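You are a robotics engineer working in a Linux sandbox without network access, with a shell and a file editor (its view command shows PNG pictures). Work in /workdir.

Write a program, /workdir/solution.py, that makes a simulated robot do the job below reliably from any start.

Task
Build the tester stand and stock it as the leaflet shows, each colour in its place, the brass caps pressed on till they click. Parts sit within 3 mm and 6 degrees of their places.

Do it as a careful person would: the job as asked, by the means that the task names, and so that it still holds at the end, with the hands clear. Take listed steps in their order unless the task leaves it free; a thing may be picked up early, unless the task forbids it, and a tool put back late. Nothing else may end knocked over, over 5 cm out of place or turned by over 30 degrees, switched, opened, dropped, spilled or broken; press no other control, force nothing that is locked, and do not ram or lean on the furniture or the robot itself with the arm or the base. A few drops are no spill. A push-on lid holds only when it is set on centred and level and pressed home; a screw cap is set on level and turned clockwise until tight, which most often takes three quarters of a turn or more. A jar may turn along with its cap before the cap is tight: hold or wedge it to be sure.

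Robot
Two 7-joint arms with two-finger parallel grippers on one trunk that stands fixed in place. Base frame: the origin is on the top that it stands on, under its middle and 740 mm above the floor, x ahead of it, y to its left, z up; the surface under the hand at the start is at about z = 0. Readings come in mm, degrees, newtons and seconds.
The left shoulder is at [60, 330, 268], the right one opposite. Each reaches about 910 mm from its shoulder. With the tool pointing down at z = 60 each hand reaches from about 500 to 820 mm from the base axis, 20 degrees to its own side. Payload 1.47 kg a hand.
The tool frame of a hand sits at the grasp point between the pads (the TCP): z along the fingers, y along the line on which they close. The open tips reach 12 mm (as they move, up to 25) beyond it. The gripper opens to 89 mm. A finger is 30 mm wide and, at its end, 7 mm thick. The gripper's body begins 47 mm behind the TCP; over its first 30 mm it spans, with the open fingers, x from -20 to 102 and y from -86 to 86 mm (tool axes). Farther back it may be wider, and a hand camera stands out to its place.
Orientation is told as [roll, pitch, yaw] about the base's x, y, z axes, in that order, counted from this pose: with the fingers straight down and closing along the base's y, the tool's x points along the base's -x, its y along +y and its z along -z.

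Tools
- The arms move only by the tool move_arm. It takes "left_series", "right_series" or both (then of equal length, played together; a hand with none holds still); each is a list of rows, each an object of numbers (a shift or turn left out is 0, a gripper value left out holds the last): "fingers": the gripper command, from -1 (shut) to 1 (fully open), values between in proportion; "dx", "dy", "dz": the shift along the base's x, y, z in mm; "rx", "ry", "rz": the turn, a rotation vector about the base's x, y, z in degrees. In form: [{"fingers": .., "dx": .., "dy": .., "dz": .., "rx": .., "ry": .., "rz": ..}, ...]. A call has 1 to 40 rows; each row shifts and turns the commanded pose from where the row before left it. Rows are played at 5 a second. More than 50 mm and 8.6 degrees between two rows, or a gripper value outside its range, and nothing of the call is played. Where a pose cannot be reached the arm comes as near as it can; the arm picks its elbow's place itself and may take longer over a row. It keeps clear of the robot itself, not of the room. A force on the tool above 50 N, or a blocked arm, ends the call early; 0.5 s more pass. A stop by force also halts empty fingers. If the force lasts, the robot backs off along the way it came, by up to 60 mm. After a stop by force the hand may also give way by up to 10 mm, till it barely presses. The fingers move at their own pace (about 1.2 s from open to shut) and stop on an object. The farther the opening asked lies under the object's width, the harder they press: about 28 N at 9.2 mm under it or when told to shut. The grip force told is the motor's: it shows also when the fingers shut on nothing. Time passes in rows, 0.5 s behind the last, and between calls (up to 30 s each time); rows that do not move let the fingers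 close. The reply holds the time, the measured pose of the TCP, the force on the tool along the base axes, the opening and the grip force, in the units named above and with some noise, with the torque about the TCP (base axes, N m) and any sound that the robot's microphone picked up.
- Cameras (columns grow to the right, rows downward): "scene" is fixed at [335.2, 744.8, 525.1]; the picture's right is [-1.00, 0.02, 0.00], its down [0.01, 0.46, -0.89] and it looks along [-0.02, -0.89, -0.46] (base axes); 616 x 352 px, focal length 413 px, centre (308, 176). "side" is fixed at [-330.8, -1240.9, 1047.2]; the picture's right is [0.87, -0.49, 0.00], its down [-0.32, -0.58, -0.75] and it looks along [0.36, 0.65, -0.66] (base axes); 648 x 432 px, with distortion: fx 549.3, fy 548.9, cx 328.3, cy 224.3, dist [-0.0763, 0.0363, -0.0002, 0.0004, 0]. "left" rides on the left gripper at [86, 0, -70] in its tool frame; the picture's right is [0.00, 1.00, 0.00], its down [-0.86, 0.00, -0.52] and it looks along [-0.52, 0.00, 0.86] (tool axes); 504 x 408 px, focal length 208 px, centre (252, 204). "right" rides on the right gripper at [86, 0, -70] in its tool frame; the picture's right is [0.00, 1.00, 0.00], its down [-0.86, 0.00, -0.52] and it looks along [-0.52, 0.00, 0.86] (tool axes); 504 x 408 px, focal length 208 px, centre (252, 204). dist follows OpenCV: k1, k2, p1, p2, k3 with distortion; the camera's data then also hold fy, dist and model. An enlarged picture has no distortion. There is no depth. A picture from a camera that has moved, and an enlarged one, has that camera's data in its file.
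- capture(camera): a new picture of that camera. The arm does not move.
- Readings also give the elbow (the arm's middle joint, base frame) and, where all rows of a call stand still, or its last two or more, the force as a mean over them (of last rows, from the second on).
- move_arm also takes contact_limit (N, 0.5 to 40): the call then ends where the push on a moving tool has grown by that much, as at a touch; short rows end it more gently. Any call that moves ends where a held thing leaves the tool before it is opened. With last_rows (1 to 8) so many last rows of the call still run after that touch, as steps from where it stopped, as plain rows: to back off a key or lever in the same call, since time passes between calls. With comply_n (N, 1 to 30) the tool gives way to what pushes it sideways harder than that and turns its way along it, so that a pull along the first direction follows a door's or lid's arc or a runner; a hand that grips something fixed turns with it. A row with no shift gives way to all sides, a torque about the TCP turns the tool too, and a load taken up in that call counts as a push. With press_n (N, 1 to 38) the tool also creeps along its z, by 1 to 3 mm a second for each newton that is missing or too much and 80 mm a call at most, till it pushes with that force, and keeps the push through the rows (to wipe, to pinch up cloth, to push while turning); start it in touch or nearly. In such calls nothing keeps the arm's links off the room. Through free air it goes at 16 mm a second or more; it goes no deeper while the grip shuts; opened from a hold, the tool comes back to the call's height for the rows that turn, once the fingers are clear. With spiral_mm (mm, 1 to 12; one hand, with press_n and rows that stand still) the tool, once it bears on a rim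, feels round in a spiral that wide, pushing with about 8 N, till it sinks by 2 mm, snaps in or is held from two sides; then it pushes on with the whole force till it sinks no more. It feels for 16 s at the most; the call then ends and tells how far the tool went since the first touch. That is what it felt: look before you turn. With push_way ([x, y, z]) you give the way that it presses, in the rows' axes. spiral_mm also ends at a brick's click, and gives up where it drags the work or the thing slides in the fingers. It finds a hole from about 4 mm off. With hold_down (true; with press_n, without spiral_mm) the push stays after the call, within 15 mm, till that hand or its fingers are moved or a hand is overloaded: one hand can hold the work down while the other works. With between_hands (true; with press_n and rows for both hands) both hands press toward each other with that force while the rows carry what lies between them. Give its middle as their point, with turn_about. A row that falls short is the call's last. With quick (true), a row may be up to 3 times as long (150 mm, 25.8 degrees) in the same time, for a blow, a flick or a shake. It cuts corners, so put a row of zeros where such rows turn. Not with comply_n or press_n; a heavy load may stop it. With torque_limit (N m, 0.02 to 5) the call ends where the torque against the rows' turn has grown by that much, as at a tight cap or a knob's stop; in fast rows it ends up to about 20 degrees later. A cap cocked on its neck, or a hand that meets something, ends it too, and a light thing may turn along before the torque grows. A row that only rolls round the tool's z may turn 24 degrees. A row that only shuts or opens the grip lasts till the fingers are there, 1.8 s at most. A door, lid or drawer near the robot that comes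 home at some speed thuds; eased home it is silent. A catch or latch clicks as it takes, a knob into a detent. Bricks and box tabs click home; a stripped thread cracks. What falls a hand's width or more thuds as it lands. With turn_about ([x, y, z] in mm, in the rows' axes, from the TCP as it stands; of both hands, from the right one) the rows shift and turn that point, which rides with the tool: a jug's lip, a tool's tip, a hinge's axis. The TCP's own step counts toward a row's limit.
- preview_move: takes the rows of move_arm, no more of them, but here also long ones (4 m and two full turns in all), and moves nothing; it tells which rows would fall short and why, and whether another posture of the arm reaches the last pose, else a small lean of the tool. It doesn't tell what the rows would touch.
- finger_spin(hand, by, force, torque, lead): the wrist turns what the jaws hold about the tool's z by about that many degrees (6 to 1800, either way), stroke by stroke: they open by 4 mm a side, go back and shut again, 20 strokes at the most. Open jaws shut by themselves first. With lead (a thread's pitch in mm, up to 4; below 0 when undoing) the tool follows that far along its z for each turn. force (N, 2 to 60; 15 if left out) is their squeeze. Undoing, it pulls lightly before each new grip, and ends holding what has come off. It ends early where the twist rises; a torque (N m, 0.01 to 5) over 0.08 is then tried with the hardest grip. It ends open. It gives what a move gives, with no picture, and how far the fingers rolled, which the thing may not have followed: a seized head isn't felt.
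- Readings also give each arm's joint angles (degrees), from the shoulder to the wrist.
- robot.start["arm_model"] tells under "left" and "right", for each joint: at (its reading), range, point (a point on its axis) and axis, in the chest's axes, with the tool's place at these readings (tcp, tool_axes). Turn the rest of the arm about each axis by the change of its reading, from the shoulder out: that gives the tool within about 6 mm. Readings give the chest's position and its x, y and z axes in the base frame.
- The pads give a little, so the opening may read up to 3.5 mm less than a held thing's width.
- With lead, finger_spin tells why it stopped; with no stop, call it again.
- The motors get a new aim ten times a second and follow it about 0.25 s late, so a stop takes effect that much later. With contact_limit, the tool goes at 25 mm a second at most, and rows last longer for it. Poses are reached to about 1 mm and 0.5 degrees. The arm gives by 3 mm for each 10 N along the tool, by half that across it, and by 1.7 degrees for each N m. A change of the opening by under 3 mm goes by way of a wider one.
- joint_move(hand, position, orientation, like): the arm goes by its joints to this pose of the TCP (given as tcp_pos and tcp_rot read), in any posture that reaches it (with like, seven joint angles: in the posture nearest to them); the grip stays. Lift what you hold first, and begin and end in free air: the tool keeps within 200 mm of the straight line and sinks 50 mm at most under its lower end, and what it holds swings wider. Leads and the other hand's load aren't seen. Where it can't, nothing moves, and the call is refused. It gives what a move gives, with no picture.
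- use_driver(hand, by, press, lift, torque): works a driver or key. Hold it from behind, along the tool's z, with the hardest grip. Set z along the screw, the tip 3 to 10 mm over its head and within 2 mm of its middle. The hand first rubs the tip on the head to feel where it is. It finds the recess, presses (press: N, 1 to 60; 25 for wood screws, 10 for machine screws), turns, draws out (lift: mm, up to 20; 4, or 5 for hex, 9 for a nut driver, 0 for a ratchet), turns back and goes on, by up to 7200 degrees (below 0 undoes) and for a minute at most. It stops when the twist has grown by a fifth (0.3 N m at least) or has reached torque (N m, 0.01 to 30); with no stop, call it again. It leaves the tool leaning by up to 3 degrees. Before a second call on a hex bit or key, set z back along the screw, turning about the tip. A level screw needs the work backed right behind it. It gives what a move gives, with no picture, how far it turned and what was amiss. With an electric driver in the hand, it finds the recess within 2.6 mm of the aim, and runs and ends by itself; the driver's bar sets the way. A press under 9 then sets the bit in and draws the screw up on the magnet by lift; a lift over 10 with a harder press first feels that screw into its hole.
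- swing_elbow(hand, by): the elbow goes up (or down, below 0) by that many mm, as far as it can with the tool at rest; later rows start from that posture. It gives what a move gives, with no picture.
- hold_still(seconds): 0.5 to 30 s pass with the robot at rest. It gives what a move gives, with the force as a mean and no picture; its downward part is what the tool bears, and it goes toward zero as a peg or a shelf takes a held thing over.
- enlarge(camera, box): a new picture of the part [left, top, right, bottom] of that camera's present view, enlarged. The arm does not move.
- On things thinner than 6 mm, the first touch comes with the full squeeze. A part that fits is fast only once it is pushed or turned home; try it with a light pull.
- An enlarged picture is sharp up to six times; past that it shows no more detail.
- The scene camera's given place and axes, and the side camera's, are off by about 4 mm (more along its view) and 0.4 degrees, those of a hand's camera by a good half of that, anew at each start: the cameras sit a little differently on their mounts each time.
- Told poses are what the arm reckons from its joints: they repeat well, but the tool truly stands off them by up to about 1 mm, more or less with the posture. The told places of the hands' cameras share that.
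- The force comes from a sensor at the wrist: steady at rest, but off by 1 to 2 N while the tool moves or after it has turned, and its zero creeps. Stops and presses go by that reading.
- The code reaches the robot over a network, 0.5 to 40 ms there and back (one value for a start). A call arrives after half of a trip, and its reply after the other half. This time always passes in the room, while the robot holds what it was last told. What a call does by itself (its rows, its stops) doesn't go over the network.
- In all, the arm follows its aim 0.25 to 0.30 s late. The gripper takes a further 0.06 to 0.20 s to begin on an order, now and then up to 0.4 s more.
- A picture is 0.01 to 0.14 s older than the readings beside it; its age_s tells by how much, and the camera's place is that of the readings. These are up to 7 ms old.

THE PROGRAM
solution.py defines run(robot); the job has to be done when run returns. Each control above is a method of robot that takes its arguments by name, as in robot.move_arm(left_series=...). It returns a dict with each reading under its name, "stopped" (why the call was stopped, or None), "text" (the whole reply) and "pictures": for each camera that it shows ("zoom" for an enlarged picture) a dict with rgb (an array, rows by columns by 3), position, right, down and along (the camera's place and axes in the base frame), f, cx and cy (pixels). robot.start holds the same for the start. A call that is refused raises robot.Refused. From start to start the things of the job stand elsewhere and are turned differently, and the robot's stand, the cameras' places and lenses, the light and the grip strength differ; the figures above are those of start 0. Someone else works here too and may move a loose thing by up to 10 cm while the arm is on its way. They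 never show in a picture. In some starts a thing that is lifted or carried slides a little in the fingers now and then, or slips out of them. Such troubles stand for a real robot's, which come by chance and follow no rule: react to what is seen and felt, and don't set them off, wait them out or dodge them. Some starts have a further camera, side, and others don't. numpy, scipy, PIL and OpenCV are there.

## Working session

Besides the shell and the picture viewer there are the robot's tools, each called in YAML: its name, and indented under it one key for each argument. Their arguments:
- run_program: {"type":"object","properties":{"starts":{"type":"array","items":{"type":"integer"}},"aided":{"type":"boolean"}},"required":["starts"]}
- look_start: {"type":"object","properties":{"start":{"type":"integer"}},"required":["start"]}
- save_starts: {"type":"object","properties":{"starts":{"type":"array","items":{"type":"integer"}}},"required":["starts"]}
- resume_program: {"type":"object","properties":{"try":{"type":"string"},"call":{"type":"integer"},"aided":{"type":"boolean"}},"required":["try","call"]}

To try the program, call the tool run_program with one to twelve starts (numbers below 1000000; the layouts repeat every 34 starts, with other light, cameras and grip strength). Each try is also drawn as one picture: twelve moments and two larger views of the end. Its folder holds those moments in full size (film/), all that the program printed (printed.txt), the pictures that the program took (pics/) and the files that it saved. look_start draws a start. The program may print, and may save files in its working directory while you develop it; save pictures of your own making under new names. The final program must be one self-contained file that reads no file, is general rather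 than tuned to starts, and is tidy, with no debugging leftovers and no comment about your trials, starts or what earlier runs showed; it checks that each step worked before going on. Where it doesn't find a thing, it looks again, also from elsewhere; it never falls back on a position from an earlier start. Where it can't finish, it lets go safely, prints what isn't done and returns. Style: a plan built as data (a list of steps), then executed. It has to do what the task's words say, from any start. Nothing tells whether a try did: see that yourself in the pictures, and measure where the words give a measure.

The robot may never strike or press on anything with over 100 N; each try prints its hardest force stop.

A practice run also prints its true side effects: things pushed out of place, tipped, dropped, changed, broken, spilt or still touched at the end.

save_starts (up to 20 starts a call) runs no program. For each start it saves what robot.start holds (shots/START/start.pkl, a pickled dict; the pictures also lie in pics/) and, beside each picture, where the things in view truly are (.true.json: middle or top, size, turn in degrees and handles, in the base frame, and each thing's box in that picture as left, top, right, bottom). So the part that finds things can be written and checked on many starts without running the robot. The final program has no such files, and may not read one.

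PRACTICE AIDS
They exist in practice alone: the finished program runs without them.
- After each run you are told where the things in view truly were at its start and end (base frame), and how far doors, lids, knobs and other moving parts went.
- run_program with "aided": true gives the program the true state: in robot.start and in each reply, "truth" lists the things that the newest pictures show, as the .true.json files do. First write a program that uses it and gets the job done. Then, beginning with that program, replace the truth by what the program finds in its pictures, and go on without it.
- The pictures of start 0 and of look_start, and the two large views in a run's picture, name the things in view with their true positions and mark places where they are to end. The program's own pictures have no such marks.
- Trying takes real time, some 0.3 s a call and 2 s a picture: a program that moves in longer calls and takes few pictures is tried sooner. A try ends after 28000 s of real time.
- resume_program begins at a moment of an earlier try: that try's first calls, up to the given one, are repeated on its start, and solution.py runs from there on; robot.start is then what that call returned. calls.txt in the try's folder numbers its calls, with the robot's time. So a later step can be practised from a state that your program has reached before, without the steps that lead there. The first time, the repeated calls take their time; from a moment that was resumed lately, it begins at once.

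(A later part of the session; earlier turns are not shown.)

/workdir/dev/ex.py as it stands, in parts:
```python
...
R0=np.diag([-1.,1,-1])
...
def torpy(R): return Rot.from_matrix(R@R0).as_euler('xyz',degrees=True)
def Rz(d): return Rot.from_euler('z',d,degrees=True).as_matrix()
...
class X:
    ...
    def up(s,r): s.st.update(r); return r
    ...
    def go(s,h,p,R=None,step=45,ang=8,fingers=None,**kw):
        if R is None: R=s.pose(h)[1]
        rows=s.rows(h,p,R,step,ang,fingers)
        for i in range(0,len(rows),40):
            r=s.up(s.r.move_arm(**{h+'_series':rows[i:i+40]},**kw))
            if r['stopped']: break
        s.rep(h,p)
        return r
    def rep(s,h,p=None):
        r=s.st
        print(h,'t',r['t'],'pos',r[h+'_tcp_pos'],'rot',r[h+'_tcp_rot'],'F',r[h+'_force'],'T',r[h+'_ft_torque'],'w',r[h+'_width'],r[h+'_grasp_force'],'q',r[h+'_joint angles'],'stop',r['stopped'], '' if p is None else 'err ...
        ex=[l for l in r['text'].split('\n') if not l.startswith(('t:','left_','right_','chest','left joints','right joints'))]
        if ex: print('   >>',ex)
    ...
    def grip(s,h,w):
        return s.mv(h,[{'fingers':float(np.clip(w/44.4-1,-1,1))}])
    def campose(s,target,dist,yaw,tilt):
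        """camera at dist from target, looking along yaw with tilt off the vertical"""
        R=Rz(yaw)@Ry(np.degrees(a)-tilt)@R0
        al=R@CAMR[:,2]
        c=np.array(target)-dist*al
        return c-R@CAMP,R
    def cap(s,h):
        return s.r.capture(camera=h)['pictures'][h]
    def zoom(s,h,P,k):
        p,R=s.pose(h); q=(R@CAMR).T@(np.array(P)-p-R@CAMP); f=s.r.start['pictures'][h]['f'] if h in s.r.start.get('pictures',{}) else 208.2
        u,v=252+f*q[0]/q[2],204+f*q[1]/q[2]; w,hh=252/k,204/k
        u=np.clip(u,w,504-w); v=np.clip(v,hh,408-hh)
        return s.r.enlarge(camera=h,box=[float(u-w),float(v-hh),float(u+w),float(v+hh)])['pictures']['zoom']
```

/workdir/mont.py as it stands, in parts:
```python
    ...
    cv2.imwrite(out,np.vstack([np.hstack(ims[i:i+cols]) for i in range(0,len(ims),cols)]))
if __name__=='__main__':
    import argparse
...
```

run_program:
  starts: [1]

```text
start 1: the program ran to its end; ended at 15 s after 37 calls; force stops 0; side effects: none; picture: runs/004_start1/film.png
truly, at the start (base frame, mm): tester stand base middle [280.0, -220.0, 13.0], turned -90.0 degrees; shelf cheek middle [240.0, -495.0, 49.0], turned -90.0 degrees; forked post middle [460.0, -495.0, 120.0], turned -90.0 degrees; shelf cheek middle [325.0, -495.0, 49.0], turned -90.0 degrees; forked post middle [460.0, -440.0, 120.0], turned -90.0 degrees; bottle shelf middle [402.0, -681.0, 16.0], turned 14.0 degrees; header sign middle [345.0, -550.0, 35.0], turned 0.0 degrees; purple serum tester middle [117.0, 65.0, 48.0], turned -59.0 degrees; purple cream tester middle [142.0, -38.0, 20.0], turned 125.0 degrees; purple name plate middle [335.0, -437.0, 26.0], turned -90.0 degrees; pink serum tester middle [330.0, 288.0, 48.0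], turned -73.0 degrees; pink cream tester middle [406.0, -26.0, 29.0], turned -19.0 degrees; pink name plate middle [225.0, -437.0, 26.0], turned -90.0 degrees; green serum tester middle [66.0, -88.0, 48.0], turned 1.0 degrees; green cream tester middle [347.0, 157.0, 29.0], turned -104.0 degrees; green name plate middle [390.0, -437.0, 26.0], turned -90.0 degrees
truly, at the end (base frame, mm): tester stand base middle [280.0, -220.0, 13.0], turned -90.0 degrees; shelf cheek middle [240.0, -495.0, 49.0], turned -90.0 degrees; forked post middle [460.0, -495.0, 120.0], turned -90.0 degrees; shelf cheek middle [325.0, -495.0, 49.0], turned -90.0 degrees; forked post middle [460.0, -440.0, 120.0], turned -90.0 degrees; bottle shelf middle [402.0, -681.0, 16.0], turned 14.0 degrees; header sign middle [345.0, -550.0, 35.0], turned 0.0 degrees; purple serum tester middle [117.0, 65.0, 48.0], turned -59.0 degrees; purple cream tester middle [142.0, -38.0, 20.0], turned 125.0 degrees; purple name plate middle [335.0, -437.0, 26.0], turned -90.0 degrees; pink serum tester middle [330.0, 288.0, 48.0], turned -73.0 degrees; pink cream tester middle [406.0, -26.0, 29.0], turned -19.0 degrees; pink name plate middle [225.0, -437.0, 26.0], turned -90.0 degrees; green serum tester middle [66.0, -88.0, 48.0], turned 1.0 degrees; green cream tester middle [347.0, 157.0, 29.0], turned -104.0 degrees; green name plate middle [390.0, -437.0, 26.0], turned -90.0 degrees
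left t 3.0 pos [389.9, 299.2, 329.4] rot [0.2, -0.1, -0.1] F [-0.5, -0.3, -0.3] T [0.04, -0.07, -0.01] w 88.7 0.0 q [28.2, -30.5, -17.1, 127.1, -8.9, 82.3, -165.5] stop None err 1.0
right t 4.7 pos [345.7, -300.1, 342.9] rot [-0.1, 0.1, 0.0] F [0.1, 0.2, -0.1] T [-0.02, 0.01, 0.0] w 88.7 0.0 q [-47.4, -48.4, 32.8, 129.1, 23.9, 94.0, 157.5] stop None err 1.1
right t 6.0 pos [317.5, -220.2, 221.7] rot [-0.1, 31.1, -0.1] F [0.0, 0.1, -0.1] T [-0.01, 0.01, 0.01] w 88.7 0.0 q [-66.3, -39.3, 68.5, 126.7, 29.6, 104.0, 164.8] stop None err 0.2
right t 7.5 pos [234.7, -220.6, 216.1] rot [0.5, 6.7, 0.1] F [-0.1, 0.0, 0.1] T [0.0, -0.02, -0.01] w 88.7 0.0 q [-34.4, -74.6, 41.8, 153.8, 38.5, 101.1, 162.4] stop None err 23.6
   >> ["right hand out of reach, approached as far as the arm can: row 4 (row 4: the arm would meet the robot's body; short by 23.0 mm and 7.0 degrees)"]
right t 10.1 pos [245.6, -279.0, 212.5] rot [-0.3, 0.2, 59.9] F [0.2, 0.3, -0.1] T [-0.05, 0.05, 0.03] w 88.7 0.0 q [-15.1, -67.8, 23.1, 162.6, 21.1, 83.7, 111.8] stop None err 0.7
right t 13.0 pos [246.6, -202.7, 211.7] rot [-0.3, 0.1, -18.1] F [0.0, 0.2, 0.4] T [-0.03, 0.01, 0.0] w 88.7 0.1 q [-41.8, -89.5, 45.8, 153.9, 48.4, 107.4, 175.5] stop None err 42.2
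   >> ["right hand out of reach, approached as far as the arm can: row 11 (row 11: the arm would meet the robot's body; short by 8.0 mm and 8.0 degrees)"]
right t 13.9 pos [246.6, -202.6, 211.8] rot [-0.2, 0.1, -17.9] F [-0.1, 0.1, 0.1] T [-0.01, -0.02, 0.0] w 88.7 0.1 q [-41.7, -89.4, 45.7, 153.9, 48.4, 107.4, 175.4] stop None err 152.2
   >> ["right hand out of reach, approached as far as the arm can: row 1 (row 1: the arm would meet the robot's body; short by 19.0 mm and 8.0 degrees)"]
right t 14.7 pos [246.6, -202.6, 211.8] rot [-0.2, 0.1, -17.9] F [0.0, 0.2, 0.2] T [-0.03, 0.0, -0.01] w 88.7 0.2 q [-41.7, -89.4, 45.7, 153.9, 48.4, 107.4, 175.4] stop None err 152.3
   >> ["right hand out of reach, approached as far as the arm can: row 1 (row 1: the arm would meet the robot's body; short by 15.0 mm and 7.0 degrees)"]
```

```bash
cd /workdir; ls runs/004_start1/pics/*.png | tr '\n' ' '; python3 mont.py -c 5 -g 1.2 -s 0.75 $(ls runs/004_start1/pics/*zoom.png | head -15)
```

```text
runs/004_start1/pics/000_left.png runs/004_start1/pics/000_right.png runs/004_start1/pics/000_scene.png runs/004_start1/pics/000_side.png runs/004_start1/pics/005_zoom.png runs/004_start1/pics/006_zoom.png runs/004_start1/pics/007_zoom.png runs/004_start1/pics/008_zoom.png runs/004_start1/pics/009_zoom.png runs/004_start1/pics/011_zoom.png runs/004_start1/pics/012_zoom.png runs/004_start1/pics/013_zoom.png runs/004_start1/pics/014_zoom.png runs/004_start1/pics/015_zoom.png runs/004_start1/pics/017_zoom.png runs/004_start1/pics/018_zoom.png runs/004_start1/pics/019_zoom.png runs/004_start1/pics/020_zoom.png runs/004_start1/pics/021_zoom.png runs/004_start1/pics/024_zoom.png runs/004_start1/pics/025_zoom.png runs/004_start1/pics/026_zoom.png runs/004_start1/pics/027_zoom.png runs/004_start1/pics/028_zoom.png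 runs/004_start1/pics/031_right.png runs/004_start1/pics/032_zoom.png runs/004_start1/pics/033_zoom.png runs/004_start1/pics/034_zoom.png runs/004_start1/pics/035_zoom.png runs/004_start1/pics/036_zoom.png runs/004_start1/pics/037_zoom.png runs/004_start1/pics/038_zoom.png runs/004_start1/pics/039_zoom.png 
```

View /workdir/m.png

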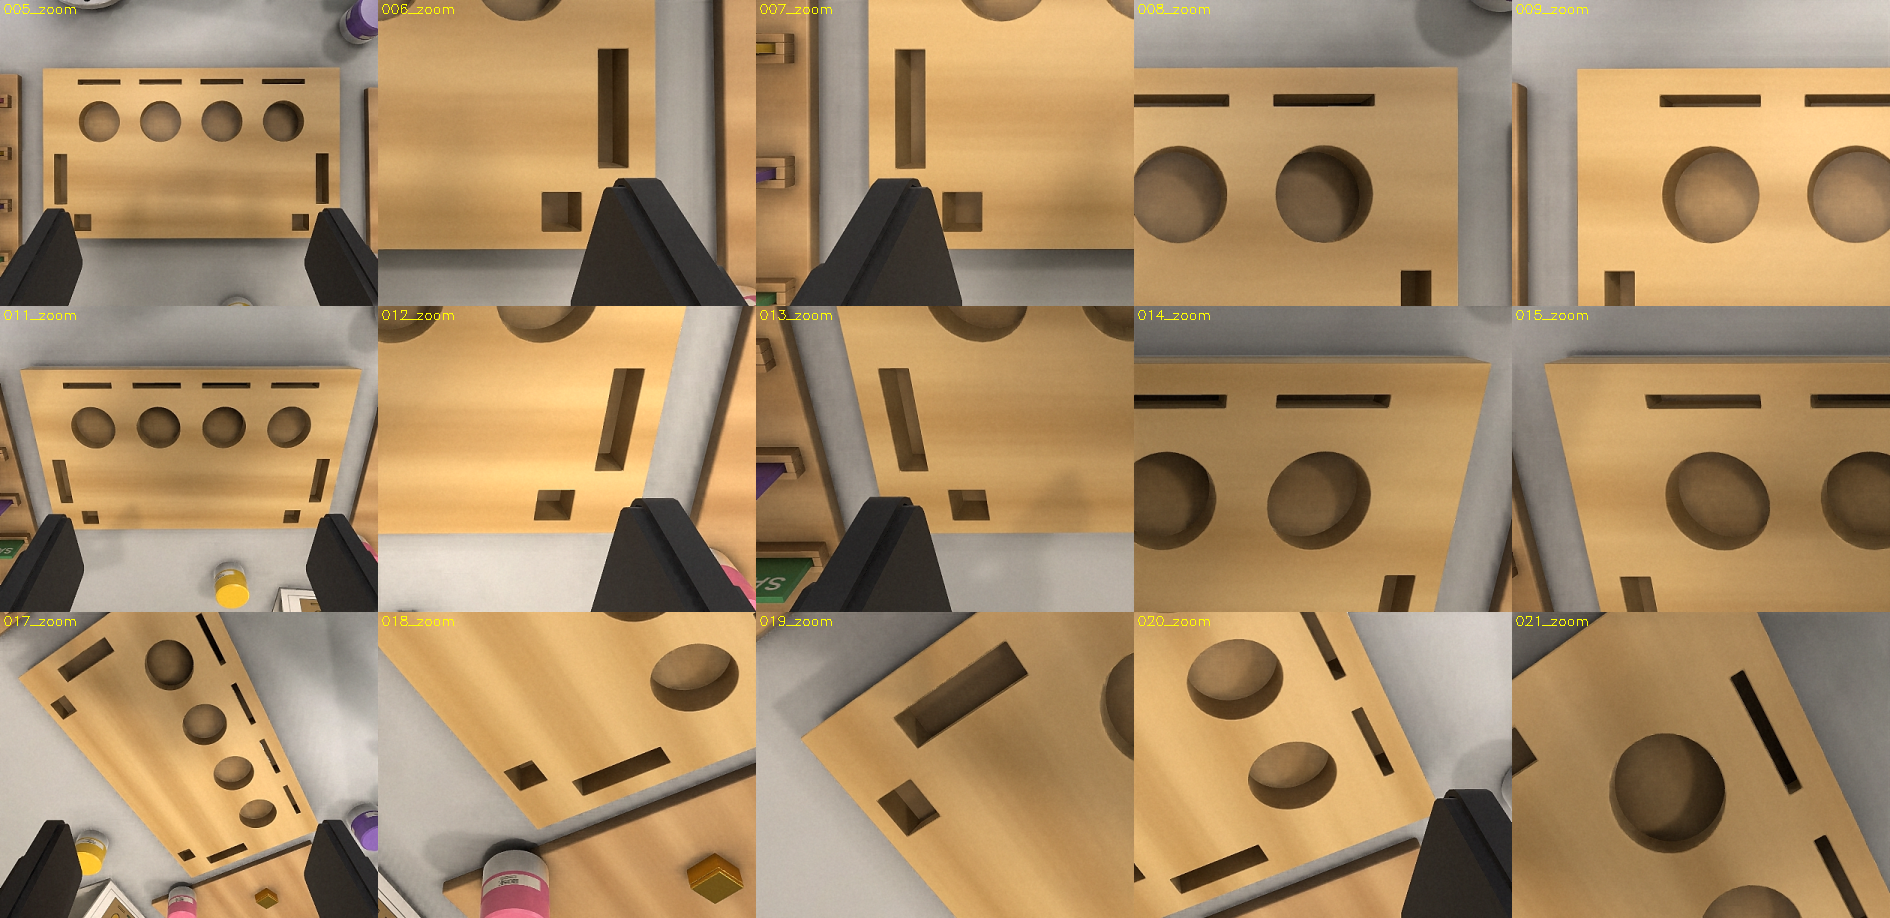

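View /workdir/runs/004_start1/film.png

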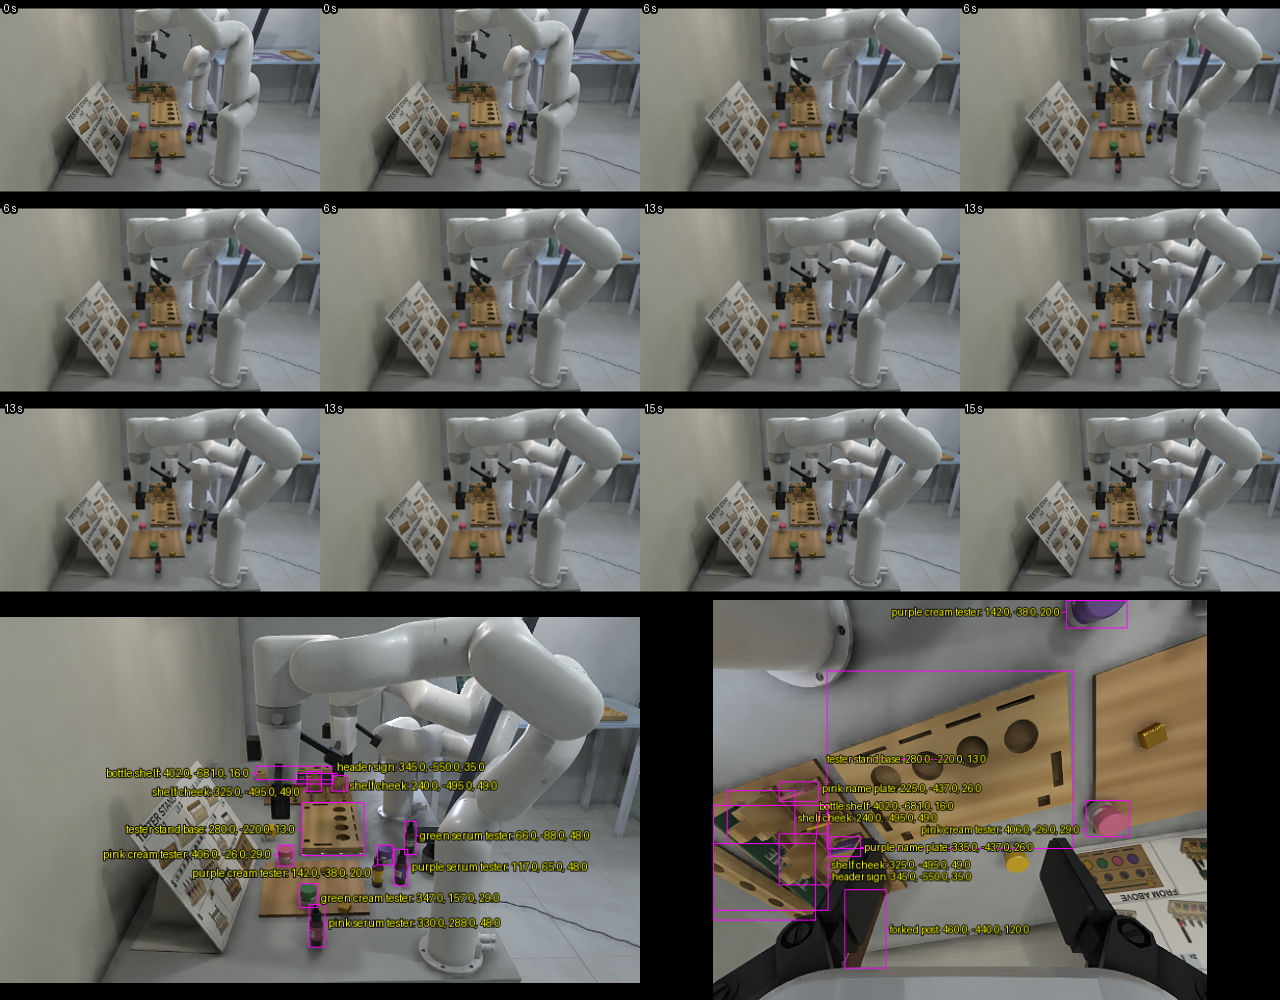

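```bash
cd /workdir; cat > solution.py <<'EOF'
import sys,time; sys.path.insert(0,'/workdir/dev')
from ex import *
def run(robot):
    x=X(robot)
    x.go('left',[390,400,330])
    h='right'
    x.go(h,[400,-330,300])
    t=time.time()
    for r in (130,170,210,700,740):
      for yaw in (0,90,170):
        rows=x.rows(h,[60+r,-330,50],Rz(yaw)@R0,4000,4000)
        o=robot.preview_move(right_series=rows)
        print(r,yaw,{k:v for k,v in o.items() if k!='pictures'},round(time.time()-t,1))
EOF
```

```text
(no output)
```

run_program:
  starts: [1]

```text
start 1: the program ran to its end; ended at 5 s after 17 calls; force stops 0; side effects: none; picture: runs/005_start1/film.png
truly, at the start (base frame, mm): tester stand base middle [280.0, -220.0, 13.0], turned -90.0 degrees; shelf cheek middle [240.0, -495.0, 49.0], turned -90.0 degrees; forked post middle [460.0, -495.0, 120.0], turned -90.0 degrees; shelf cheek middle [325.0, -495.0, 49.0], turned -90.0 degrees; forked post middle [460.0, -440.0, 120.0], turned -90.0 degrees; bottle shelf middle [402.0, -681.0, 16.0], turned 14.0 degrees; header sign middle [345.0, -550.0, 35.0], turned 0.0 degrees; purple serum tester middle [117.0, 65.0, 48.0], turned -59.0 degrees; purple cream tester middle [142.0, -38.0, 20.0], turned 125.0 degrees; purple name plate middle [335.0, -437.0, 26.0], turned -90.0 degrees; pink serum tester middle [330.0, 288.0, 48.0], turned -73.0 degrees; pink cream tester middle [406.0, -26.0, 29.0], turned -19.0 degrees; pink name plate middle [225.0, -437.0, 26.0], turned -90.0 degrees; green serum tester middle [66.0, -88.0, 48.0], turned 1.0 degrees; green cream tester middle [347.0, 157.0, 29.0], turned -104.0 degrees; green name plate middle [390.0, -437.0, 26.0], turned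 -90.0 degrees
truly, at the end (base frame, mm): tester stand base middle [280.0, -220.0, 13.0], turned -90.0 degrees; shelf cheek middle [240.0, -495.0, 49.0], turned -90.0 degrees; forked post middle [460.0, -495.0, 120.0], turned -90.0 degrees; shelf cheek middle [325.0, -495.0, 49.0], turned -90.0 degrees; forked post middle [460.0, -440.0, 120.0], turned -90.0 degrees; bottle shelf middle [402.0, -681.0, 16.0], turned 14.0 degrees; header sign middle [345.0, -550.0, 35.0], turned 0.0 degrees; purple serum tester middle [117.0, 65.0, 48.0], turned -59.0 degrees; purple cream tester middle [142.0, -38.0, 20.0], turned 125.0 degrees; purple name plate middle [335.0, -437.0, 26.0], turned -90.0 degrees; pink serum tester middle [330.0, 288.0, 48.0], turned -73.0 degrees; pink cream tester middle [406.0, -26.0, 29.0], turned -19.0 degrees; pink name plate middle [225.0, -437.0, 26.0], turned -90.0 degrees; green serum tester middle [66.0, -88.0, 48.0], turned 1.0 degrees; green cream tester middle [347.0, 157.0, 29.0], turned -104.0 degrees; green name plate middle [390.0, -437.0, 26.0], turned -90.0 degrees
t': "row 1 (row 1: the arm would meet the robot's body; short by 43.0 mm and 0.0 degrees; no clear posture reaches the last pose from here; it does with the tool turned by [0.0, 15.0, 0.0] degrees about the base axes)"} 0.9
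170 90 {'stopped': None, 'text': 'every row is in reach', 'every row is in reach': ''} 1.1
170 170 {'stopped': None, 'text': 'every row is in reach', 'every row is in reach': ''} 1.4
210 0 {'stopped': None, 'text': 'every row is in reach', 'every row is in reach': ''} 1.5
210 90 {'stopped': None, 'text': 'every row is in reach', 'every row is in reach': ''} 1.6
210 170 {'stopped': None, 'text': 'every row is in reach', 'every row is in reach': ''} 1.7
700 0 {'stopped': None, 'text': 'every row is in reach', 'every row is in reach': ''} 1.8
700 90 {'stopped': None, 'text': 'every row is in reach', 'every row is in reach': ''} 1.8
700 170 {'stopped': None, 'text': 'every row is in reach', 'every row is in reach': ''} 1.9
740 0 {'stopped': None, 'text': 'right hand would fall short: row 1 (row 1: joint 1 at its end (1 is at the shoulder); short by 19.0 mm and 0.0 degrees; no clear posture reaches the last pose from here; it does with the tool turned by [0.0, -15.0, 0.0] degrees about the base axes)', 'right hand would fall short': 'row 1 (row 1: joint 1 at its end (1 is at the shoulder); short by 19.0 mm and 0.0 degrees; no clear posture reaches the last pose from here; it does with the tool turned by [0.0, -15.0, 0.0] degrees about the base axes)'} 2.2
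740 90 {'stopped': None, 'text': 'right hand would fall short: row 1 (row 1: the arm is stretched; short by 21.0 mm and 4.0 degrees; no clear posture reaches the last pose from here; it does with the tool turned by [0.0, -30.0, 0.0] degrees about the base axes)', 'right hand would fall short': 'row 1 (row 1: the arm is stretched; short by 21.0 mm and 4.0 degrees; no clear posture reaches the last pose from here; it does with the tool turned by [0.0, -30.0, 0.0] degrees about the base axes)'} 2.4
740 170 {'stopped': None, 'text': 'right hand would fall short: row 1 (row 1: the arm is stretched; short by 20.0 mm and 7.0 degrees; no clear posture reaches the last pose from here; it does with the tool turned by [17.0, -25.0, 0.0] degrees about the base axes)', 'right hand would fall short': 'row 1 (row 1: the arm is stretched; short by 20.0 mm and 7.0 degrees; no clear posture reaches the last pose from here; it does with the tool turned by [17.0, -25.0, 0.0] degrees about the base axes)'} 2.7
```

```bash
cd /workdir; cat > solution.py <<'EOF'
import sys,time; sys.path.insert(0,'/workdir/dev')
from ex import *
def run(robot):
    x=X(robot)
    x.go('left',[390,400,330])
    h='right'
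    x.go(h,[400,-330,300])
    out=open('prev.txt','w')
    res=[]
    for z in (30,100,180,260,340):
      line=[]
      for yaw in (0,30,60,90,135,180,-135,-90,-45):
        s=''
        for r in (100,120,140,160,180,200,220):
          rows=x.rows(h,[400,-330,z],Rz(yaw)@R0,4000,4000)+[{'dx':60+r-400}]
          o=robot.preview_move(right_series=rows)['text']
          out.write(f'{z} {yaw} {r} {o}\n')
          s+='#' if 'every row' in o else ('.' if 'no clear posture' in o else 'o')
        line.append(f'{yaw}:{s}')
      print(z,' '.join(line))
EOF
```

```text
(no output)
```

run_program:
  starts: [1]

```text
start 1: the program ran to its end; ended at 12 s after 317 calls; force stops 0; side effects: none; picture: runs/006_start1/film.png
truly, at the start (base frame, mm): tester stand base middle [280.0, -220.0, 13.0], turned -90.0 degrees; shelf cheek middle [240.0, -495.0, 49.0], turned -90.0 degrees; forked post middle [460.0, -495.0, 120.0], turned -90.0 degrees; shelf cheek middle [325.0, -495.0, 49.0], turned -90.0 degrees; forked post middle [460.0, -440.0, 120.0], turned -90.0 degrees; bottle shelf middle [402.0, -681.0, 16.0], turned 14.0 degrees; header sign middle [345.0, -550.0, 35.0], turned 0.0 degrees; purple serum tester middle [117.0, 65.0, 48.0], turned -59.0 degrees; purple cream tester middle [142.0, -38.0, 20.0], turned 125.0 degrees; purple name plate middle [335.0, -437.0, 26.0], turned -90.0 degrees; pink serum tester middle [330.0, 288.0, 48.0], turned -73.0 degrees; pink cream tester middle [406.0, -26.0, 29.0], turned -19.0 degrees; pink name plate middle [225.0, -437.0, 26.0], turned -90.0 degrees; green serum tester middle [66.0, -88.0, 48.0], turned 1.0 degrees; green cream tester middle [347.0, 157.0, 29.0], turned -104.0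 degrees; green name plate middle [390.0, -437.0, 26.0], turned -90.0 degrees
truly, at the end (base frame, mm): tester stand base middle [280.0, -220.0, 13.0], turned -90.0 degrees; shelf cheek middle [240.0, -495.0, 49.0], turned -90.0 degrees; forked post middle [460.0, -495.0, 120.0], turned -90.0 degrees; shelf cheek middle [325.0, -495.0, 49.0], turned -90.0 degrees; forked post middle [460.0, -440.0, 120.0], turned -90.0 degrees; bottle shelf middle [402.0, -681.0, 16.0], turned 14.0 degrees; header sign middle [345.0, -550.0, 35.0], turned 0.0 degrees; purple serum tester middle [117.0, 65.0, 48.0], turned -59.0 degrees; purple cream tester middle [142.0, -38.0, 20.0], turned 125.0 degrees; purple name plate middle [335.0, -437.0, 26.0], turned -90.0 degrees; pink serum tester middle [330.0, 288.0, 48.0], turned -73.0 degrees; pink cream tester middle [406.0, -26.0, 29.0], turned -19.0 degrees; pink name plate middle [225.0, -437.0, 26.0], turned -90.0 degrees; green serum tester middle [66.0, -88.0, 48.0], turned 1.0 degrees; green cream tester middle [347.0, 157.0, 29.0], turned -104.0 degrees; green name plate middle [390.0, -437.0, 26.0], turned -90.0 degrees
left t 2.7 pos [389.9, 400.2, 330.0] rot [0.1, -0.2, -0.1] F [-0.2, -0.3, -0.3] T [0.04, -0.02, -0.01] w 88.7 0.0 q [32.8, -34.8, -32.7, 125.7, -18.2, 84.7, -173.4] stop None err 0.2
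right t 5.1 pos [400.1, -330.6, 299.5] rot [0.0, 0.0, 0.0] F [0.1, -0.1, -0.1] T [0.01, 0.01, 0.0] w 88.7 0.0 q [-49.6, -36.4, 37.6, 129.9, 21.5, 81.1, 158.6] stop None err 0.8
30 0:.....oo 30:...ooo# 60:...ooo# 90:....oo# 135:..ooo## 180:..ooo## -135:..ooooo -90:....ooo -45:..ooooo
100 0:....### 30:...o### 60:..oo### 90:...#### 135:..##### 180:.o##### -135:..ooooo -90:...oooo -45:..ooooo
180 0:....### 30:...#### 60:..o#### 90:...#### 135:.###### 180:..##### -135:..ooooo -90:...oooo -45:..ooooo
260 0:####### 30:o###### 60:.###### 90:..##### 135:.###### 180:####### -135:.oooooo -90:..ooooo -45:.ooo###
340 0:####### 30:####### 60:####### 90:####### 135:####### 180:####### -135:ooooooo -90:ooooooo -45:#######
```

```bash
cd /workdir; d=$(ls -d runs/* | tail -1); cat $d/printed.txt | tail -5; grep -v "every row" $d/prev.txt | sed 's/right hand would fall short: //' | awk 'NR%9==0' | cut -c1-260
```

```text
30 0:.....oo 30:...ooo# 60:...ooo# 90:....oo# 135:..ooo## 180:..ooo## -135:..ooooo -90:....ooo -45:..ooooo
100 0:....### 30:...o### 60:..oo### 90:...#### 135:..##### 180:.o##### -135:..ooooo -90:...oooo -45:..ooooo
180 0:....### 30:...#### 60:..o#### 90:...#### 135:.###### 180:..##### -135:..ooooo -90:...oooo -45:..ooooo
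260 0:####### 30:o###### 60:.###### 90:..##### 135:.###### 180:####### -135:.oooooo -90:..ooooo -45:.ooo###
340 0:####### 30:####### 60:####### 90:####### 135:####### 180:####### -135:ooooooo -90:ooooooo -45:#######
30 30 120 row 2 (row 2: the arm would meet the robot's body; short by 88.0 mm and 0.0 degrees; no clear posture reaches the last pose from here; it does with the tool turned by [8.0, 29.0, 0.0] degrees about the base axes)
30 60 180 row 2 (row 2: the arm would meet the robot's body; short by 29.0 mm and 0.0 degrees; another posture of the arm reaches the last pose)
30 135 120 row 2 (row 2: the arm would meet the robot's body; short by 88.0 mm and 0.0 degrees; no clear posture reaches the last pose from here)
30 -135 100 row 1, 2 (row 1: joint 2, 7 at its end (1 is at the shoulder); short by 149.0 mm and 75.0 degrees; no clear posture reaches the last pose from here)
30 -90 140 row 1, 2 (row 1: joint 2, 7 at its end (1 is at the shoulder); short by 102.0 mm and 34.0 degrees; no clear posture reaches the last pose from here; it does with the tool turned by [0.0, 30.0, 0.0] degrees about the base axes)
30 -45 180 row 2 (row 2: the arm would meet the robot's body; short by 108.0 mm and 0.0 degrees; another posture of the arm reaches the last pose)
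100 30 140 row 2 (row 2: the arm would meet the robot's body; short by 39.0 mm and 0.0 degrees; no clear posture reaches the last pose from here; it does with the tool turned by [-8.0, 13.0, 0.0] degrees about the base axes)
100 135 100 row 2 (row 2: joint 2, 4 at its end (1 is at the shoulder); short by 38.0 mm and 0.0 degrees; no clear posture reaches the last pose from here)
100 -135 200 row 1, 2 (row 1: joint 2, 7 at its end (1 is at the shoulder); short by 106.0 mm and 72.0 degrees; another posture of the arm reaches the last pose)
100 -45 100 row 2 (row 2: the arm would meet the robot's body; short by 164.0 mm and 0.0 degrees; no clear posture reaches the last pose from here)
180 0 140 row 2 (row 2: the arm would meet the robot's body; short by 40.0 mm and 0.0 degrees; no clear posture reaches the last pose from here; it does with the tool turned by [0.0, 30.0, 0.0] degrees about the base axes)
180 90 120 row 2 (row 2: the arm would meet the robot's body; short by 32.0 mm and 0.0 degrees; no clear posture reaches the last pose from here)
180 -135 180 row 1, 2 (row 1: joint 2, 7 at its end (1 is at the shoulder); short by 59.0 mm and 66.0 degrees; another posture of the arm reaches the last pose)
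180 -90 220 row 1, 2 (row 1: joint 2, 7 at its end (1 is at the shoulder); short by 34.0 mm and 25.0 degrees; another posture of the arm reaches the last pose)
260 60 100 row 2 (row 2: the arm would meet the robot's body; short by 36.0 mm and 0.0 degrees; no clear posture reaches the last pose from here)
260 -135 200 row 1, 2 (row 1: the arm would meet the robot's body; short by 18.0 mm and 62.0 degrees; another posture of the arm reaches the last pose)
260 -45 100 row 2 (row 2: the arm would meet the robot's body; short by 83.0 mm and 0.0 degrees; no clear posture reaches the last pose from here)
340 -135 200 row 1, 2 (row 1: the arm would meet the robot's body; short by 18.0 mm and 60.0 degrees; another posture of the arm reaches the last pose)
```

```bash
cd /workdir; cat >> dev/ex.py <<'EOF'
def load(path):
    d=json.load(open(path[:-4]+'.json')); d={k:(np.array(v) if isinstance(v,list) else v) for k,v in d.items()}
    d['rgb']=cv2.imread(path)[:,:,::-1].copy(); return d
def proj(p,P):
    q=(np.asarray(P,float)-p['position'])@np.array([p['right'],p['down'],p['along']]).T
    return np.stack([p['cx']+p['f']*q[...,0]/q[...,2],p['cy']+p['f']*q[...,1]/q[...,2]],-1)
def unproj(p,uv,z=None,plane=None):
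    uv=np.asarray(uv,float)
    d=(uv[...,:1]-p['cx'])/p['f']*p['right']+(uv[...,1:]-p['cy'])/p['f']*p['down']+p['along']
    n,o=(np.array([0,0,1.]),z) if plane is None else (np.array(plane[0],float),plane[1])
    t=(o-p['position']@n)/(d@n)
    return p['position']+t[...,None]*d
def rect(p,o,u,v,ur,vr,res,off=0.5):
    U,V=np.meshgrid(np.arange(ur[0],ur[1],res),np.arange(vr[0],vr[1],res))
    P=np.array(o)+U[...,None]*np.array(u)+V[...,None]*np.array(v)
    m=(proj(p,P)-off).astype(np.float32)
    return cv2.remap(p['rgb'],m[...,0],m[...,1],cv2.INTER_CUBIC)
EOF
python3 - <<'EOF'
import sys; sys.path.insert(0,'dev')
from ex import *
from scipy.ndimage import gaussian_filter1d as g
from scipy.signal import find_peaks
def scan(p,o,u,ur,w=3):
    v=np.cross([0,0,1],u)
    im=rect(p,o,u,v,ur,(-w,w),0.05).astype(float).mean(0)
    d=np.linalg.norm(g(im,4,axis=0,order=1),axis=1)
    k,_=find_peaks(d,height=1.0)
    return [(round(ur[0]+i*.05,2),round(d[i],1)) for i in k]
D='runs/004_start1/pics/'
for n,sg in (('006',1),('007',-1)):
    p=load(D+n+'_zoom.png')
    print(n,'cheek slot along y',scan(p,[280+20,-220,26],[0,sg,0],(110,160)))
    print(n,'cheek slot along x',scan(p,[280,-220+sg*132,26],[1,0,0],(-10,60)))
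    print(n,'post along x',scan(p,[280,-220+sg*107,26],[1,0,0],(50,95),2))
    print(n,'post along y',scan(p,[280+68,-220,26],[0,sg,0],(90,122),2))
for n,sg in (('008',1),('009',-1)):
    p=load(D+n+'_zoom.png')
    print(n,'along x',scan(p,[280,-220+sg*93,26],[1,0,0],(-95,0),1))
    print(n,'slot along y',scan(p,[280-72,-220,26],[0,sg,0],(40,160),1))
    print(n,'hole along y',scan(p,[280-32,-220,26],[0,sg,0],(40,160),1))
EOF
```

```text
006 cheek slot along y [(np.float64(127.3), np.float64(1.8)), (np.float64(127.85), np.float64(16.3)), (np.float64(128.6), np.float64(1.4)), (np.float64(134.15), np.float64(2.7)), (np.float64(139.5), np.float64(1.1)), (np.float64(140.2), np.float64(1.3)), (np.float64(141.0), np.float64(13.1)), (np.float64(141.75), np.float64(1.1)), (np.float64(152.45), np.float64(5.0))]
006 cheek slot along x [(np.float64(1.75), np.float64(13.0)), (np.float64(2.5), np.float64(1.0)), (np.float64(50.35), np.float64(1.7)), (np.float64(51.7), np.float64(1.5)), (np.float64(52.2), np.float64(1.1)), (np.float64(52.8), np.float64(12.0)), (np.float64(53.5), np.float64(1.1)), (np.float64(59.7), np.float64(1.1))]
006 post along x [(np.float64(62.15), np.float64(1.4)), (np.float64(62.85), np.float64(17.3)), (np.float64(63.4), np.float64(2.4)), (np.float64(79.3), np.float64(1.9)), (np.float64(79.85), np.float64(15.4)), (np.float64(80.4), np.float64(1.7)), (np.float64(87.2), np.float64(8.7)), (np.float64(87.75), np.float64(1.6))]
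006 post along y [(np.float64(103.1), np.float64(1.6)), (np.float64(103.7), np.float64(14.0)), (np.float64(104.4), np.float64(1.2)), (np.float64(114.9), np.float64(5.1)), (np.float64(120.15), np.float64(1.4)), (np.float64(120.75), np.float64(13.1))]
007 cheek slot along y [(np.float64(123.15), np.float64(3.5)), (np.float64(123.65), np.float64(18.0)), (np.float64(124.15), np.float64(2.5)), (np.float64(129.85), np.float64(4.1)), (np.float64(135.95), np.float64(1.1)), (np.float64(136.7), np.float64(14.3)), (np.float64(137.3), np.float64(2.4)), (np.float64(147.9), np.float64(5.7))]
007 cheek slot along x [(np.float64(1.5), np.float64(16.3)), (np.float64(2.25), np.float64(1.7)), (np.float64(52.0), np.float64(1.5)), (np.float64(52.55), np.float64(13.6)), (np.float64(55.9), np.float64(2.0)), (np.float64(56.55), np.float64(15.4))]
007 post along x [(np.float64(62.5), np.float64(11.0)), (np.float64(75.65), np.float64(3.0)), (np.float64(79.0), np.float64(1.7)), (np.float64(79.55), np.float64(14.7)), (np.float64(86.2), np.float64(1.0)), (np.float64(86.85), np.float64(8.0)), (np.float64(87.45), np.float64(2.0))]
007 post along y [(np.float64(99.5), np.float64(10.6)), (np.float64(100.25), np.float64(1.2)), (np.float64(110.95), np.float64(1.1)), (np.float64(116.65), np.float64(10.6)), (np.float64(119.5), np.float64(7.9))]
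008 along x [(np.float64(-85.8), np.float64(1.9)), (np.float64(-85.3), np.float64(8.9)), (np.float64(-84.85), np.float64(2.5)), (np.float64(-74.6), np.float64(2.1)), (np.float64(-74.0), np.float64(13.8)), (np.float64(-70.2), np.float64(2.4)), (np.float64(-69.25), np.float64(1.2)), (np.float64(-68.65), np.float64(22.4)), (np.float64(-68.1), np.float64(3.0)), (np.float64(-51.95), np.float64(9.6)), (np.float64(-50.8), np.float64(1.2)), (np.float64(-49.1), np.float64(2.4)), (np.float64(-11.25), np.float64(1.5)), (np.float64(-10.65), np.float64(10.4)), (np.float64(-10.05), np.float64(1.7))]
008 slot along y [(np.float64(54.2), np.float64(1.2)), (np.float64(54.8), np.float64(18.0)), (np.float64(55.45), np.float64(1.4)), (np.float64(73.65), np.float64(18.1)), (np.float64(74.25), np.float64(2.0)), (np.float64(115.75), np.float64(1.4)), (np.float64(116.9), np.float64(13.9)), (np.float64(152.4), np.float64(3.4))]
008 hole along y [(np.float64(53.2), np.float64(1.6)), (np.float64(53.75), np.float64(13.4)), (np.float64(74.5), np.float64(11.2)), (np.float64(75.1), np.float64(1.5)), (np.float64(110.1), np.float64(2.3)), (np.float64(116.05), np.float64(10.1)), (np.float64(152.35), np.float64(5.8))]
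009 along x [(np.float64(-85.2), np.float64(5.9)), (np.float64(-74.8), np.float64(1.1)), (np.float64(-73.95), np.float64(15.6)), (np.float64(-73.25), np.float64(1.3)), (np.float64(-70.2), np.float64(4.5)), (np.float64(-69.1), np.float64(2.2)), (np.float64(-68.6), np.float64(22.0)), (np.float64(-68.1), np.float64(1.9)), (np.float64(-51.8), np.float64(13.2)), (np.float64(-51.2), np.float64(1.2)), (np.float64(-50.25), np.float64(1.2)), (np.float64(-48.35), np.float64(2.2)), (np.float64(-10.65), np.float64(12.4))]
009 slot along y [(np.float64(49.65), np.float64(1.3)), (np.float64(50.8), np.float64(16.0)), (np.float64(68.8), np.float64(1.8)), (np.float64(69.45), np.float64(21.1)), (np.float64(70.15), np.float64(1.7)), (np.float64(111.6), np.float64(1.1)), (np.float64(112.7), np.float64(15.5)), (np.float64(113.4), np.float64(2.3)), (np.float64(147.85), np.float64(6.3))]
009 hole along y [(np.float64(47.1), np.float64(4.4)), (np.float64(49.2), np.float64(1.9)), (np.float64(49.75), np.float64(14.2)), (np.float64(50.45), np.float64(1.5)), (np.float64(70.25), np.float64(8.3)), (np.float64(71.0), np.float64(1.3)), (np.float64(106.1), np.float64(5.2)), (np.float64(111.75), np.float64(13.0)), (np.float64(112.3), np.float64(2.2)), (np.float64(147.7), np.float64(6.9)), (np.float64(150.3), np.float64(1.0))]
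```

```bash
cd /workdir; python3 - <<'EOF'
import sys; sys.path.insert(0,'dev')
from ex import *
np.set_printoptions(precision=3,suppress=True,linewidth=150)
for s in (0,5,8):
  d=pickle.load(open(f'shots/{s}/start.pkl','rb'))
  for h in ('left','right'):
    m=d['arm_model'][h]
    P=np.array(m['point']);A=np.array(m['axis']);tcp=np.array(m['tcp']);T=np.array(m['tool_axes']).T
    for i in range(7):
        R=Rot.from_rotvec(-A[i]*m['at'][i],degrees=True).as_matrix()
        P[i+1:]=(P[i+1:]-P[i])@R.T+P[i];A[i+1:]=A[i+1:]@R.T;tcp=R@(tcp-P[i])+P[i];T=R@T
    if s==0: print(h);print(np.c_[P-P[0],A]);print(T)
    print(s,h,tcp-P[0],d['chest position'],m['range'])
EOF
```

```text
left
[[   0.       0.       0.       0.       0.      -1.   ]
 [   0.       0.       0.       0.       1.       0.   ]
 [   0.062   -0.014  293.001   -0.       0.      -1.   ]
 [  52.506   -0.004  292.993   -0.       1.      -0.   ]
 [ -24.988    0.044  635.502    0.      -0.      -1.   ]
 [ -24.988    0.044  635.502   -0.       1.      -0.   ]
 [-100.998   -0.033  732.415    0.      -0.      -1.   ]]
[[-1.  0. -0.]
 [-0. -1.  0.]
 [-0.  0.  1.]]
0 left [-100.959   -0.009  882.215] [-0.0, -0.0, 267.8] [[-175.0, 175.0], [-116.0, 118.0], [-175.0, 175.0], [-3.0, 181.0], [-175.0, 175.0], [-95.0, 178.0], [-175.0, 175.0]]
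right
[[   0.       0.       0.       0.       0.       1.   ]
 [   0.       0.       0.       0.       1.       0.   ]
 [   0.027    0.008  293.005   -0.       0.       1.   ]
 [  52.564   -0.031  293.061   -0.       1.      -0.   ]
 [ -24.876    0.014  635.525   -0.      -0.       1.   ]
 [ -24.876    0.014  635.525   -0.       1.       0.   ]
 [-100.864   -0.025  732.496   -0.      -0.       1.   ]]
[[-1.  0. -0.]
 [-0. -1. -0.]
 [-0. -0.  1.]]
0 right [-100.812    0.003  882.296] [-0.0, -0.0, 267.8] [[-175.0, 175.0], [-116.0, 118.0], [-175.0, 175.0], [-3.0, 181.0], [-175.0, 175.0], [-95.0, 178.0], [-175.0, 175.0]]
5 left [-101.086   -0.207  882.424] [-0.0, -0.1, 267.9] [[-175.0, 175.0], [-116.0, 118.0], [-175.0, 175.0], [-3.0, 181.0], [-175.0, 175.0], [-95.0, 178.0], [-175.0, 175.0]]
5 right [-101.189   -0.071  882.364] [-0.0, -0.1, 267.9] [[-175.0, 175.0], [-116.0, 118.0], [-175.0, 175.0], [-3.0, 181.0], [-175.0, 175.0], [-95.0, 178.0], [-175.0, 175.0]]
8 left [-101.132   -0.08   882.355] [-0.1, 0.1, 267.9] [[-175.0, 175.0], [-116.0, 118.0], [-175.0, 175.0], [-3.0, 181.0], [-175.0, 175.0], [-95.0, 178.0], [-175.0, 175.0]]
8 right [-100.908   -0.065  882.249] [-0.1, 0.1, 267.9] [[-175.0, 175.0], [-116.0, 118.0], [-175.0, 175.0], [-3.0, 181.0], [-175.0, 175.0], [-95.0, 178.0], [-175.0, 175.0]]
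```

```bash
cd /workdir; cat > dev/kin0.py <<'EOF'
from ex import *
LIM=np.array([[-175,175],[-116,118],[-175,175],[-3,181],[-175,175],[-95,178],[-175,175.]])
SH={'left':np.array([60,330,267.9]),'right':np.array([60,-330,267.9])}
SG={'left':np.array([-1,1,-1,1,-1,1,-1.]),'right':np.ones(7)}
UP=np.array([52.5,0,293]);FO=np.array([-77.5,0,342.5]);WR=np.array([-76,0,246.8]);FL=np.diag([-1.,-1,1])
def rz(a):
    c,s=np.cos(a),np.sin(a);o=np.zeros_like(c)
    return np.stack([c,-s,o,s,c,o,o,o,o+1],-1).reshape(*np.shape(a),3,3)
def ry(a):
    c,s=np.cos(a),np.sin(a);o=np.zeros_like(c)
    return np.stack([c,o,s,o,o+1,o,-s,o,c],-1).reshape(*np.shape(a),3,3)
def fk(h,q):
    a=np.radians(np.asarray(q,float)*SG[h])
    R1=rz(a[...,0]);R2=R1@ry(a[...,1]);R3=R2@rz(a[...,2]);R4=R3@ry(a[...,3]);R5=R4@rz(a[...,4]);R6=R5@ry(a[...,5]);R7=R6@rz(a[...,6])@FL
    S=np.broadcast_to(SH[h],R1.shape[:-1]);E=S+R3@UP;W=E+R4@FO;T=W+R6@WR
    return [(S,R1),(S,R2),(E,R3),(E,R4),(W,R5),(W,R6),(T,R7)]
def ik(h,p,R,step=2.0):
    q7=np.radians(np.arange(-174,174.1,step))
    R6=R@FL@rz(-q7); v=p-R6@WR-SH[h]; d=np.linalg.norm(v,axis=1); u=v/d[:,None]
    c=(d*d-UP@UP-FO@FO)/(2*np.linalg.norm(UP)*np.linalg.norm(FO))
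    q4=np.arccos(np.clip(c,-1,1))+np.arctan2(UP[0],UP[2])-np.arctan2(FO[0],FO[2])
    w=UP+ry(q4)@FO; g=np.arctan2(w[:,0],w[:,2]); b=q4-g
    a6=R6[:,:,1]; k=(u*a6).sum(1); e1=a6-k[:,None]*u; m=np.linalg.norm(e1,axis=1); e1/=m[:,None]+1e-12; e2=np.cross(u,e1)
    cn=-k/np.tan(b)/(m+1e-12); ok=(abs(c)<1)&(abs(cn)<1); sn=np.sqrt(np.clip(1-cn*cn,0,1))
    out=[]
    for s in (1,-1):
        n=cn[:,None]*e1+s*sn[:,None]*e2
        R3=np.stack([n,np.cross(u,n),u],-1)@ry(-g)
        M=np.swapaxes(R3@ry(q4),1,2)@R6
        q5=np.arctan2(-M[:,0,1],M[:,1,1]);q6=np.arctan2(-M[:,2,0],M[:,2,2])
        for t in (1,-1):
            q2=t*np.arccos(np.clip(R3[:,2,2],-1,1));q1=np.arctan2(t*R3[:,1,2],t*R3[:,0,2]);q3=np.arctan2(t*R3[:,2,1],-t*R3[:,2,0])
            out.append(np.stack([q1,q2,q3,q4,q5,q6,q7],1)[ok])
    q=np.degrees(np.vstack(out))*SG[h]
    return q[((q>LIM[:,0])&(q<LIM[:,1])).all(1)]
def jm(x,h,q):
    p,R=fk(h,q)[-1]
    try:
        r=x.up(x.r.joint_move(hand=h,position=p.tolist(),orientation=torpy(R).tolist(),like=[float(v) for v in q]))
    except x.r.Refused as e:
        print('refused',np.round(q),e);return None
    print('want',np.round(q,1).tolist());x.rep(h,p);return r
def nice(h,p,R,q0=None):
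    q=ik(h,np.array(p,float),R)
    if not len(q): return None
    F=fk(h,q);E=F[2][0];W=F[4][0];S=SH[h]
    n=np.cross(W-S,[0,0,1]);n/=np.linalg.norm(n,axis=1)[:,None]
    c=abs(((E-S)*n).sum(1))+0.3*abs(q[:,2])+0.1*abs(q[:,4])+3*np.maximum(0,15-np.minimum(q-LIM[:,0],LIM[:,1]-q)).sum(1)+np.maximum(0,400-E[:,2])
    return q[np.argmin(c)]
if __name__=='__main__':
    for h,q,p in [('right',[-66.3,-39.3,68.5,126.7,29.6,104.0,164.8],[317.5,-220.2,221.7]),('right',[-15.1,-67.8,23.1,162.6,21.1,83.7,111.8],[245.6,-279.0,212.5]),('left',[28.2,-30.5,-17.1,127.1,-8.9,82.3,-165.5],[389.9,299.2,329.4])]:
        P,R=fk(h,q)[-1];print(P-p,torpy(R));qs=ik(h,P,R);print(len(qs),abs(fk(h,qs)[-1][0]-P).max(),abs(qs-q).max(1).min(),nice(h,P,R))
EOF
cd dev; python3 kin0.py; cd ..; cat > solution.py <<'EOF'
import sys,time; sys.path.insert(0,'/workdir/dev')
from kin0 import *
def run(robot):
    x=X(robot)
    T=np.array([380,-230,330.])
    jm(x,'left',nice('left',[390,250,400],R0))
    jm(x,'right',nice('right',T,Rz(90)@R0))
    p,R=x.campose(T+[0,0,90],420,-90,90)
    jm(x,'left',nice('left',p,R))
    for yaw,w in ((180,88),(180,40),(180,0),(90,0),(90,88)):
        x.go('right',T,Rz(yaw)@R0); x.grip('right',w)
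        x.zoom('left',T+[0,0,110],2.5); x.zoom('left',T+[0,0,25],6); x.cap('right')
    x.cap('left')
EOF
```

```text
[ 0.13200727 -0.28254579  0.16340408] [-0.13180235 31.12100917 -0.06959456]
257 1.2230714219185757e-09 1.0564085395595981 [ 1.58682984e+01 -1.08194817e+01  1.08388119e-02  1.29139079e+02
  8.04238406e+00  9.18291958e+01 -1.66000000e+02]
[ 0.06320246 -0.07222248 -0.2058848 ] [-0.32686324  0.21889167 59.91056774]
300 3.9528913475805894e-10 0.2519361675105767 [ 1.58411156e+01 -6.22481688e+01 -2.89586451e-02  1.63659884e+02
 -4.21133482e-01  7.85184186e+01  1.36000000e+02]
[-0.04984451 -0.24402313  0.15829593] [ 0.21359229 -0.12407138 -0.04519229]
288 2.8084059522370808e-09 1.2028239843840893 [   6.76880031  -28.83723844   -0.94174562  127.28256626   -0.6870563
   81.45053761 -174.        ]
```

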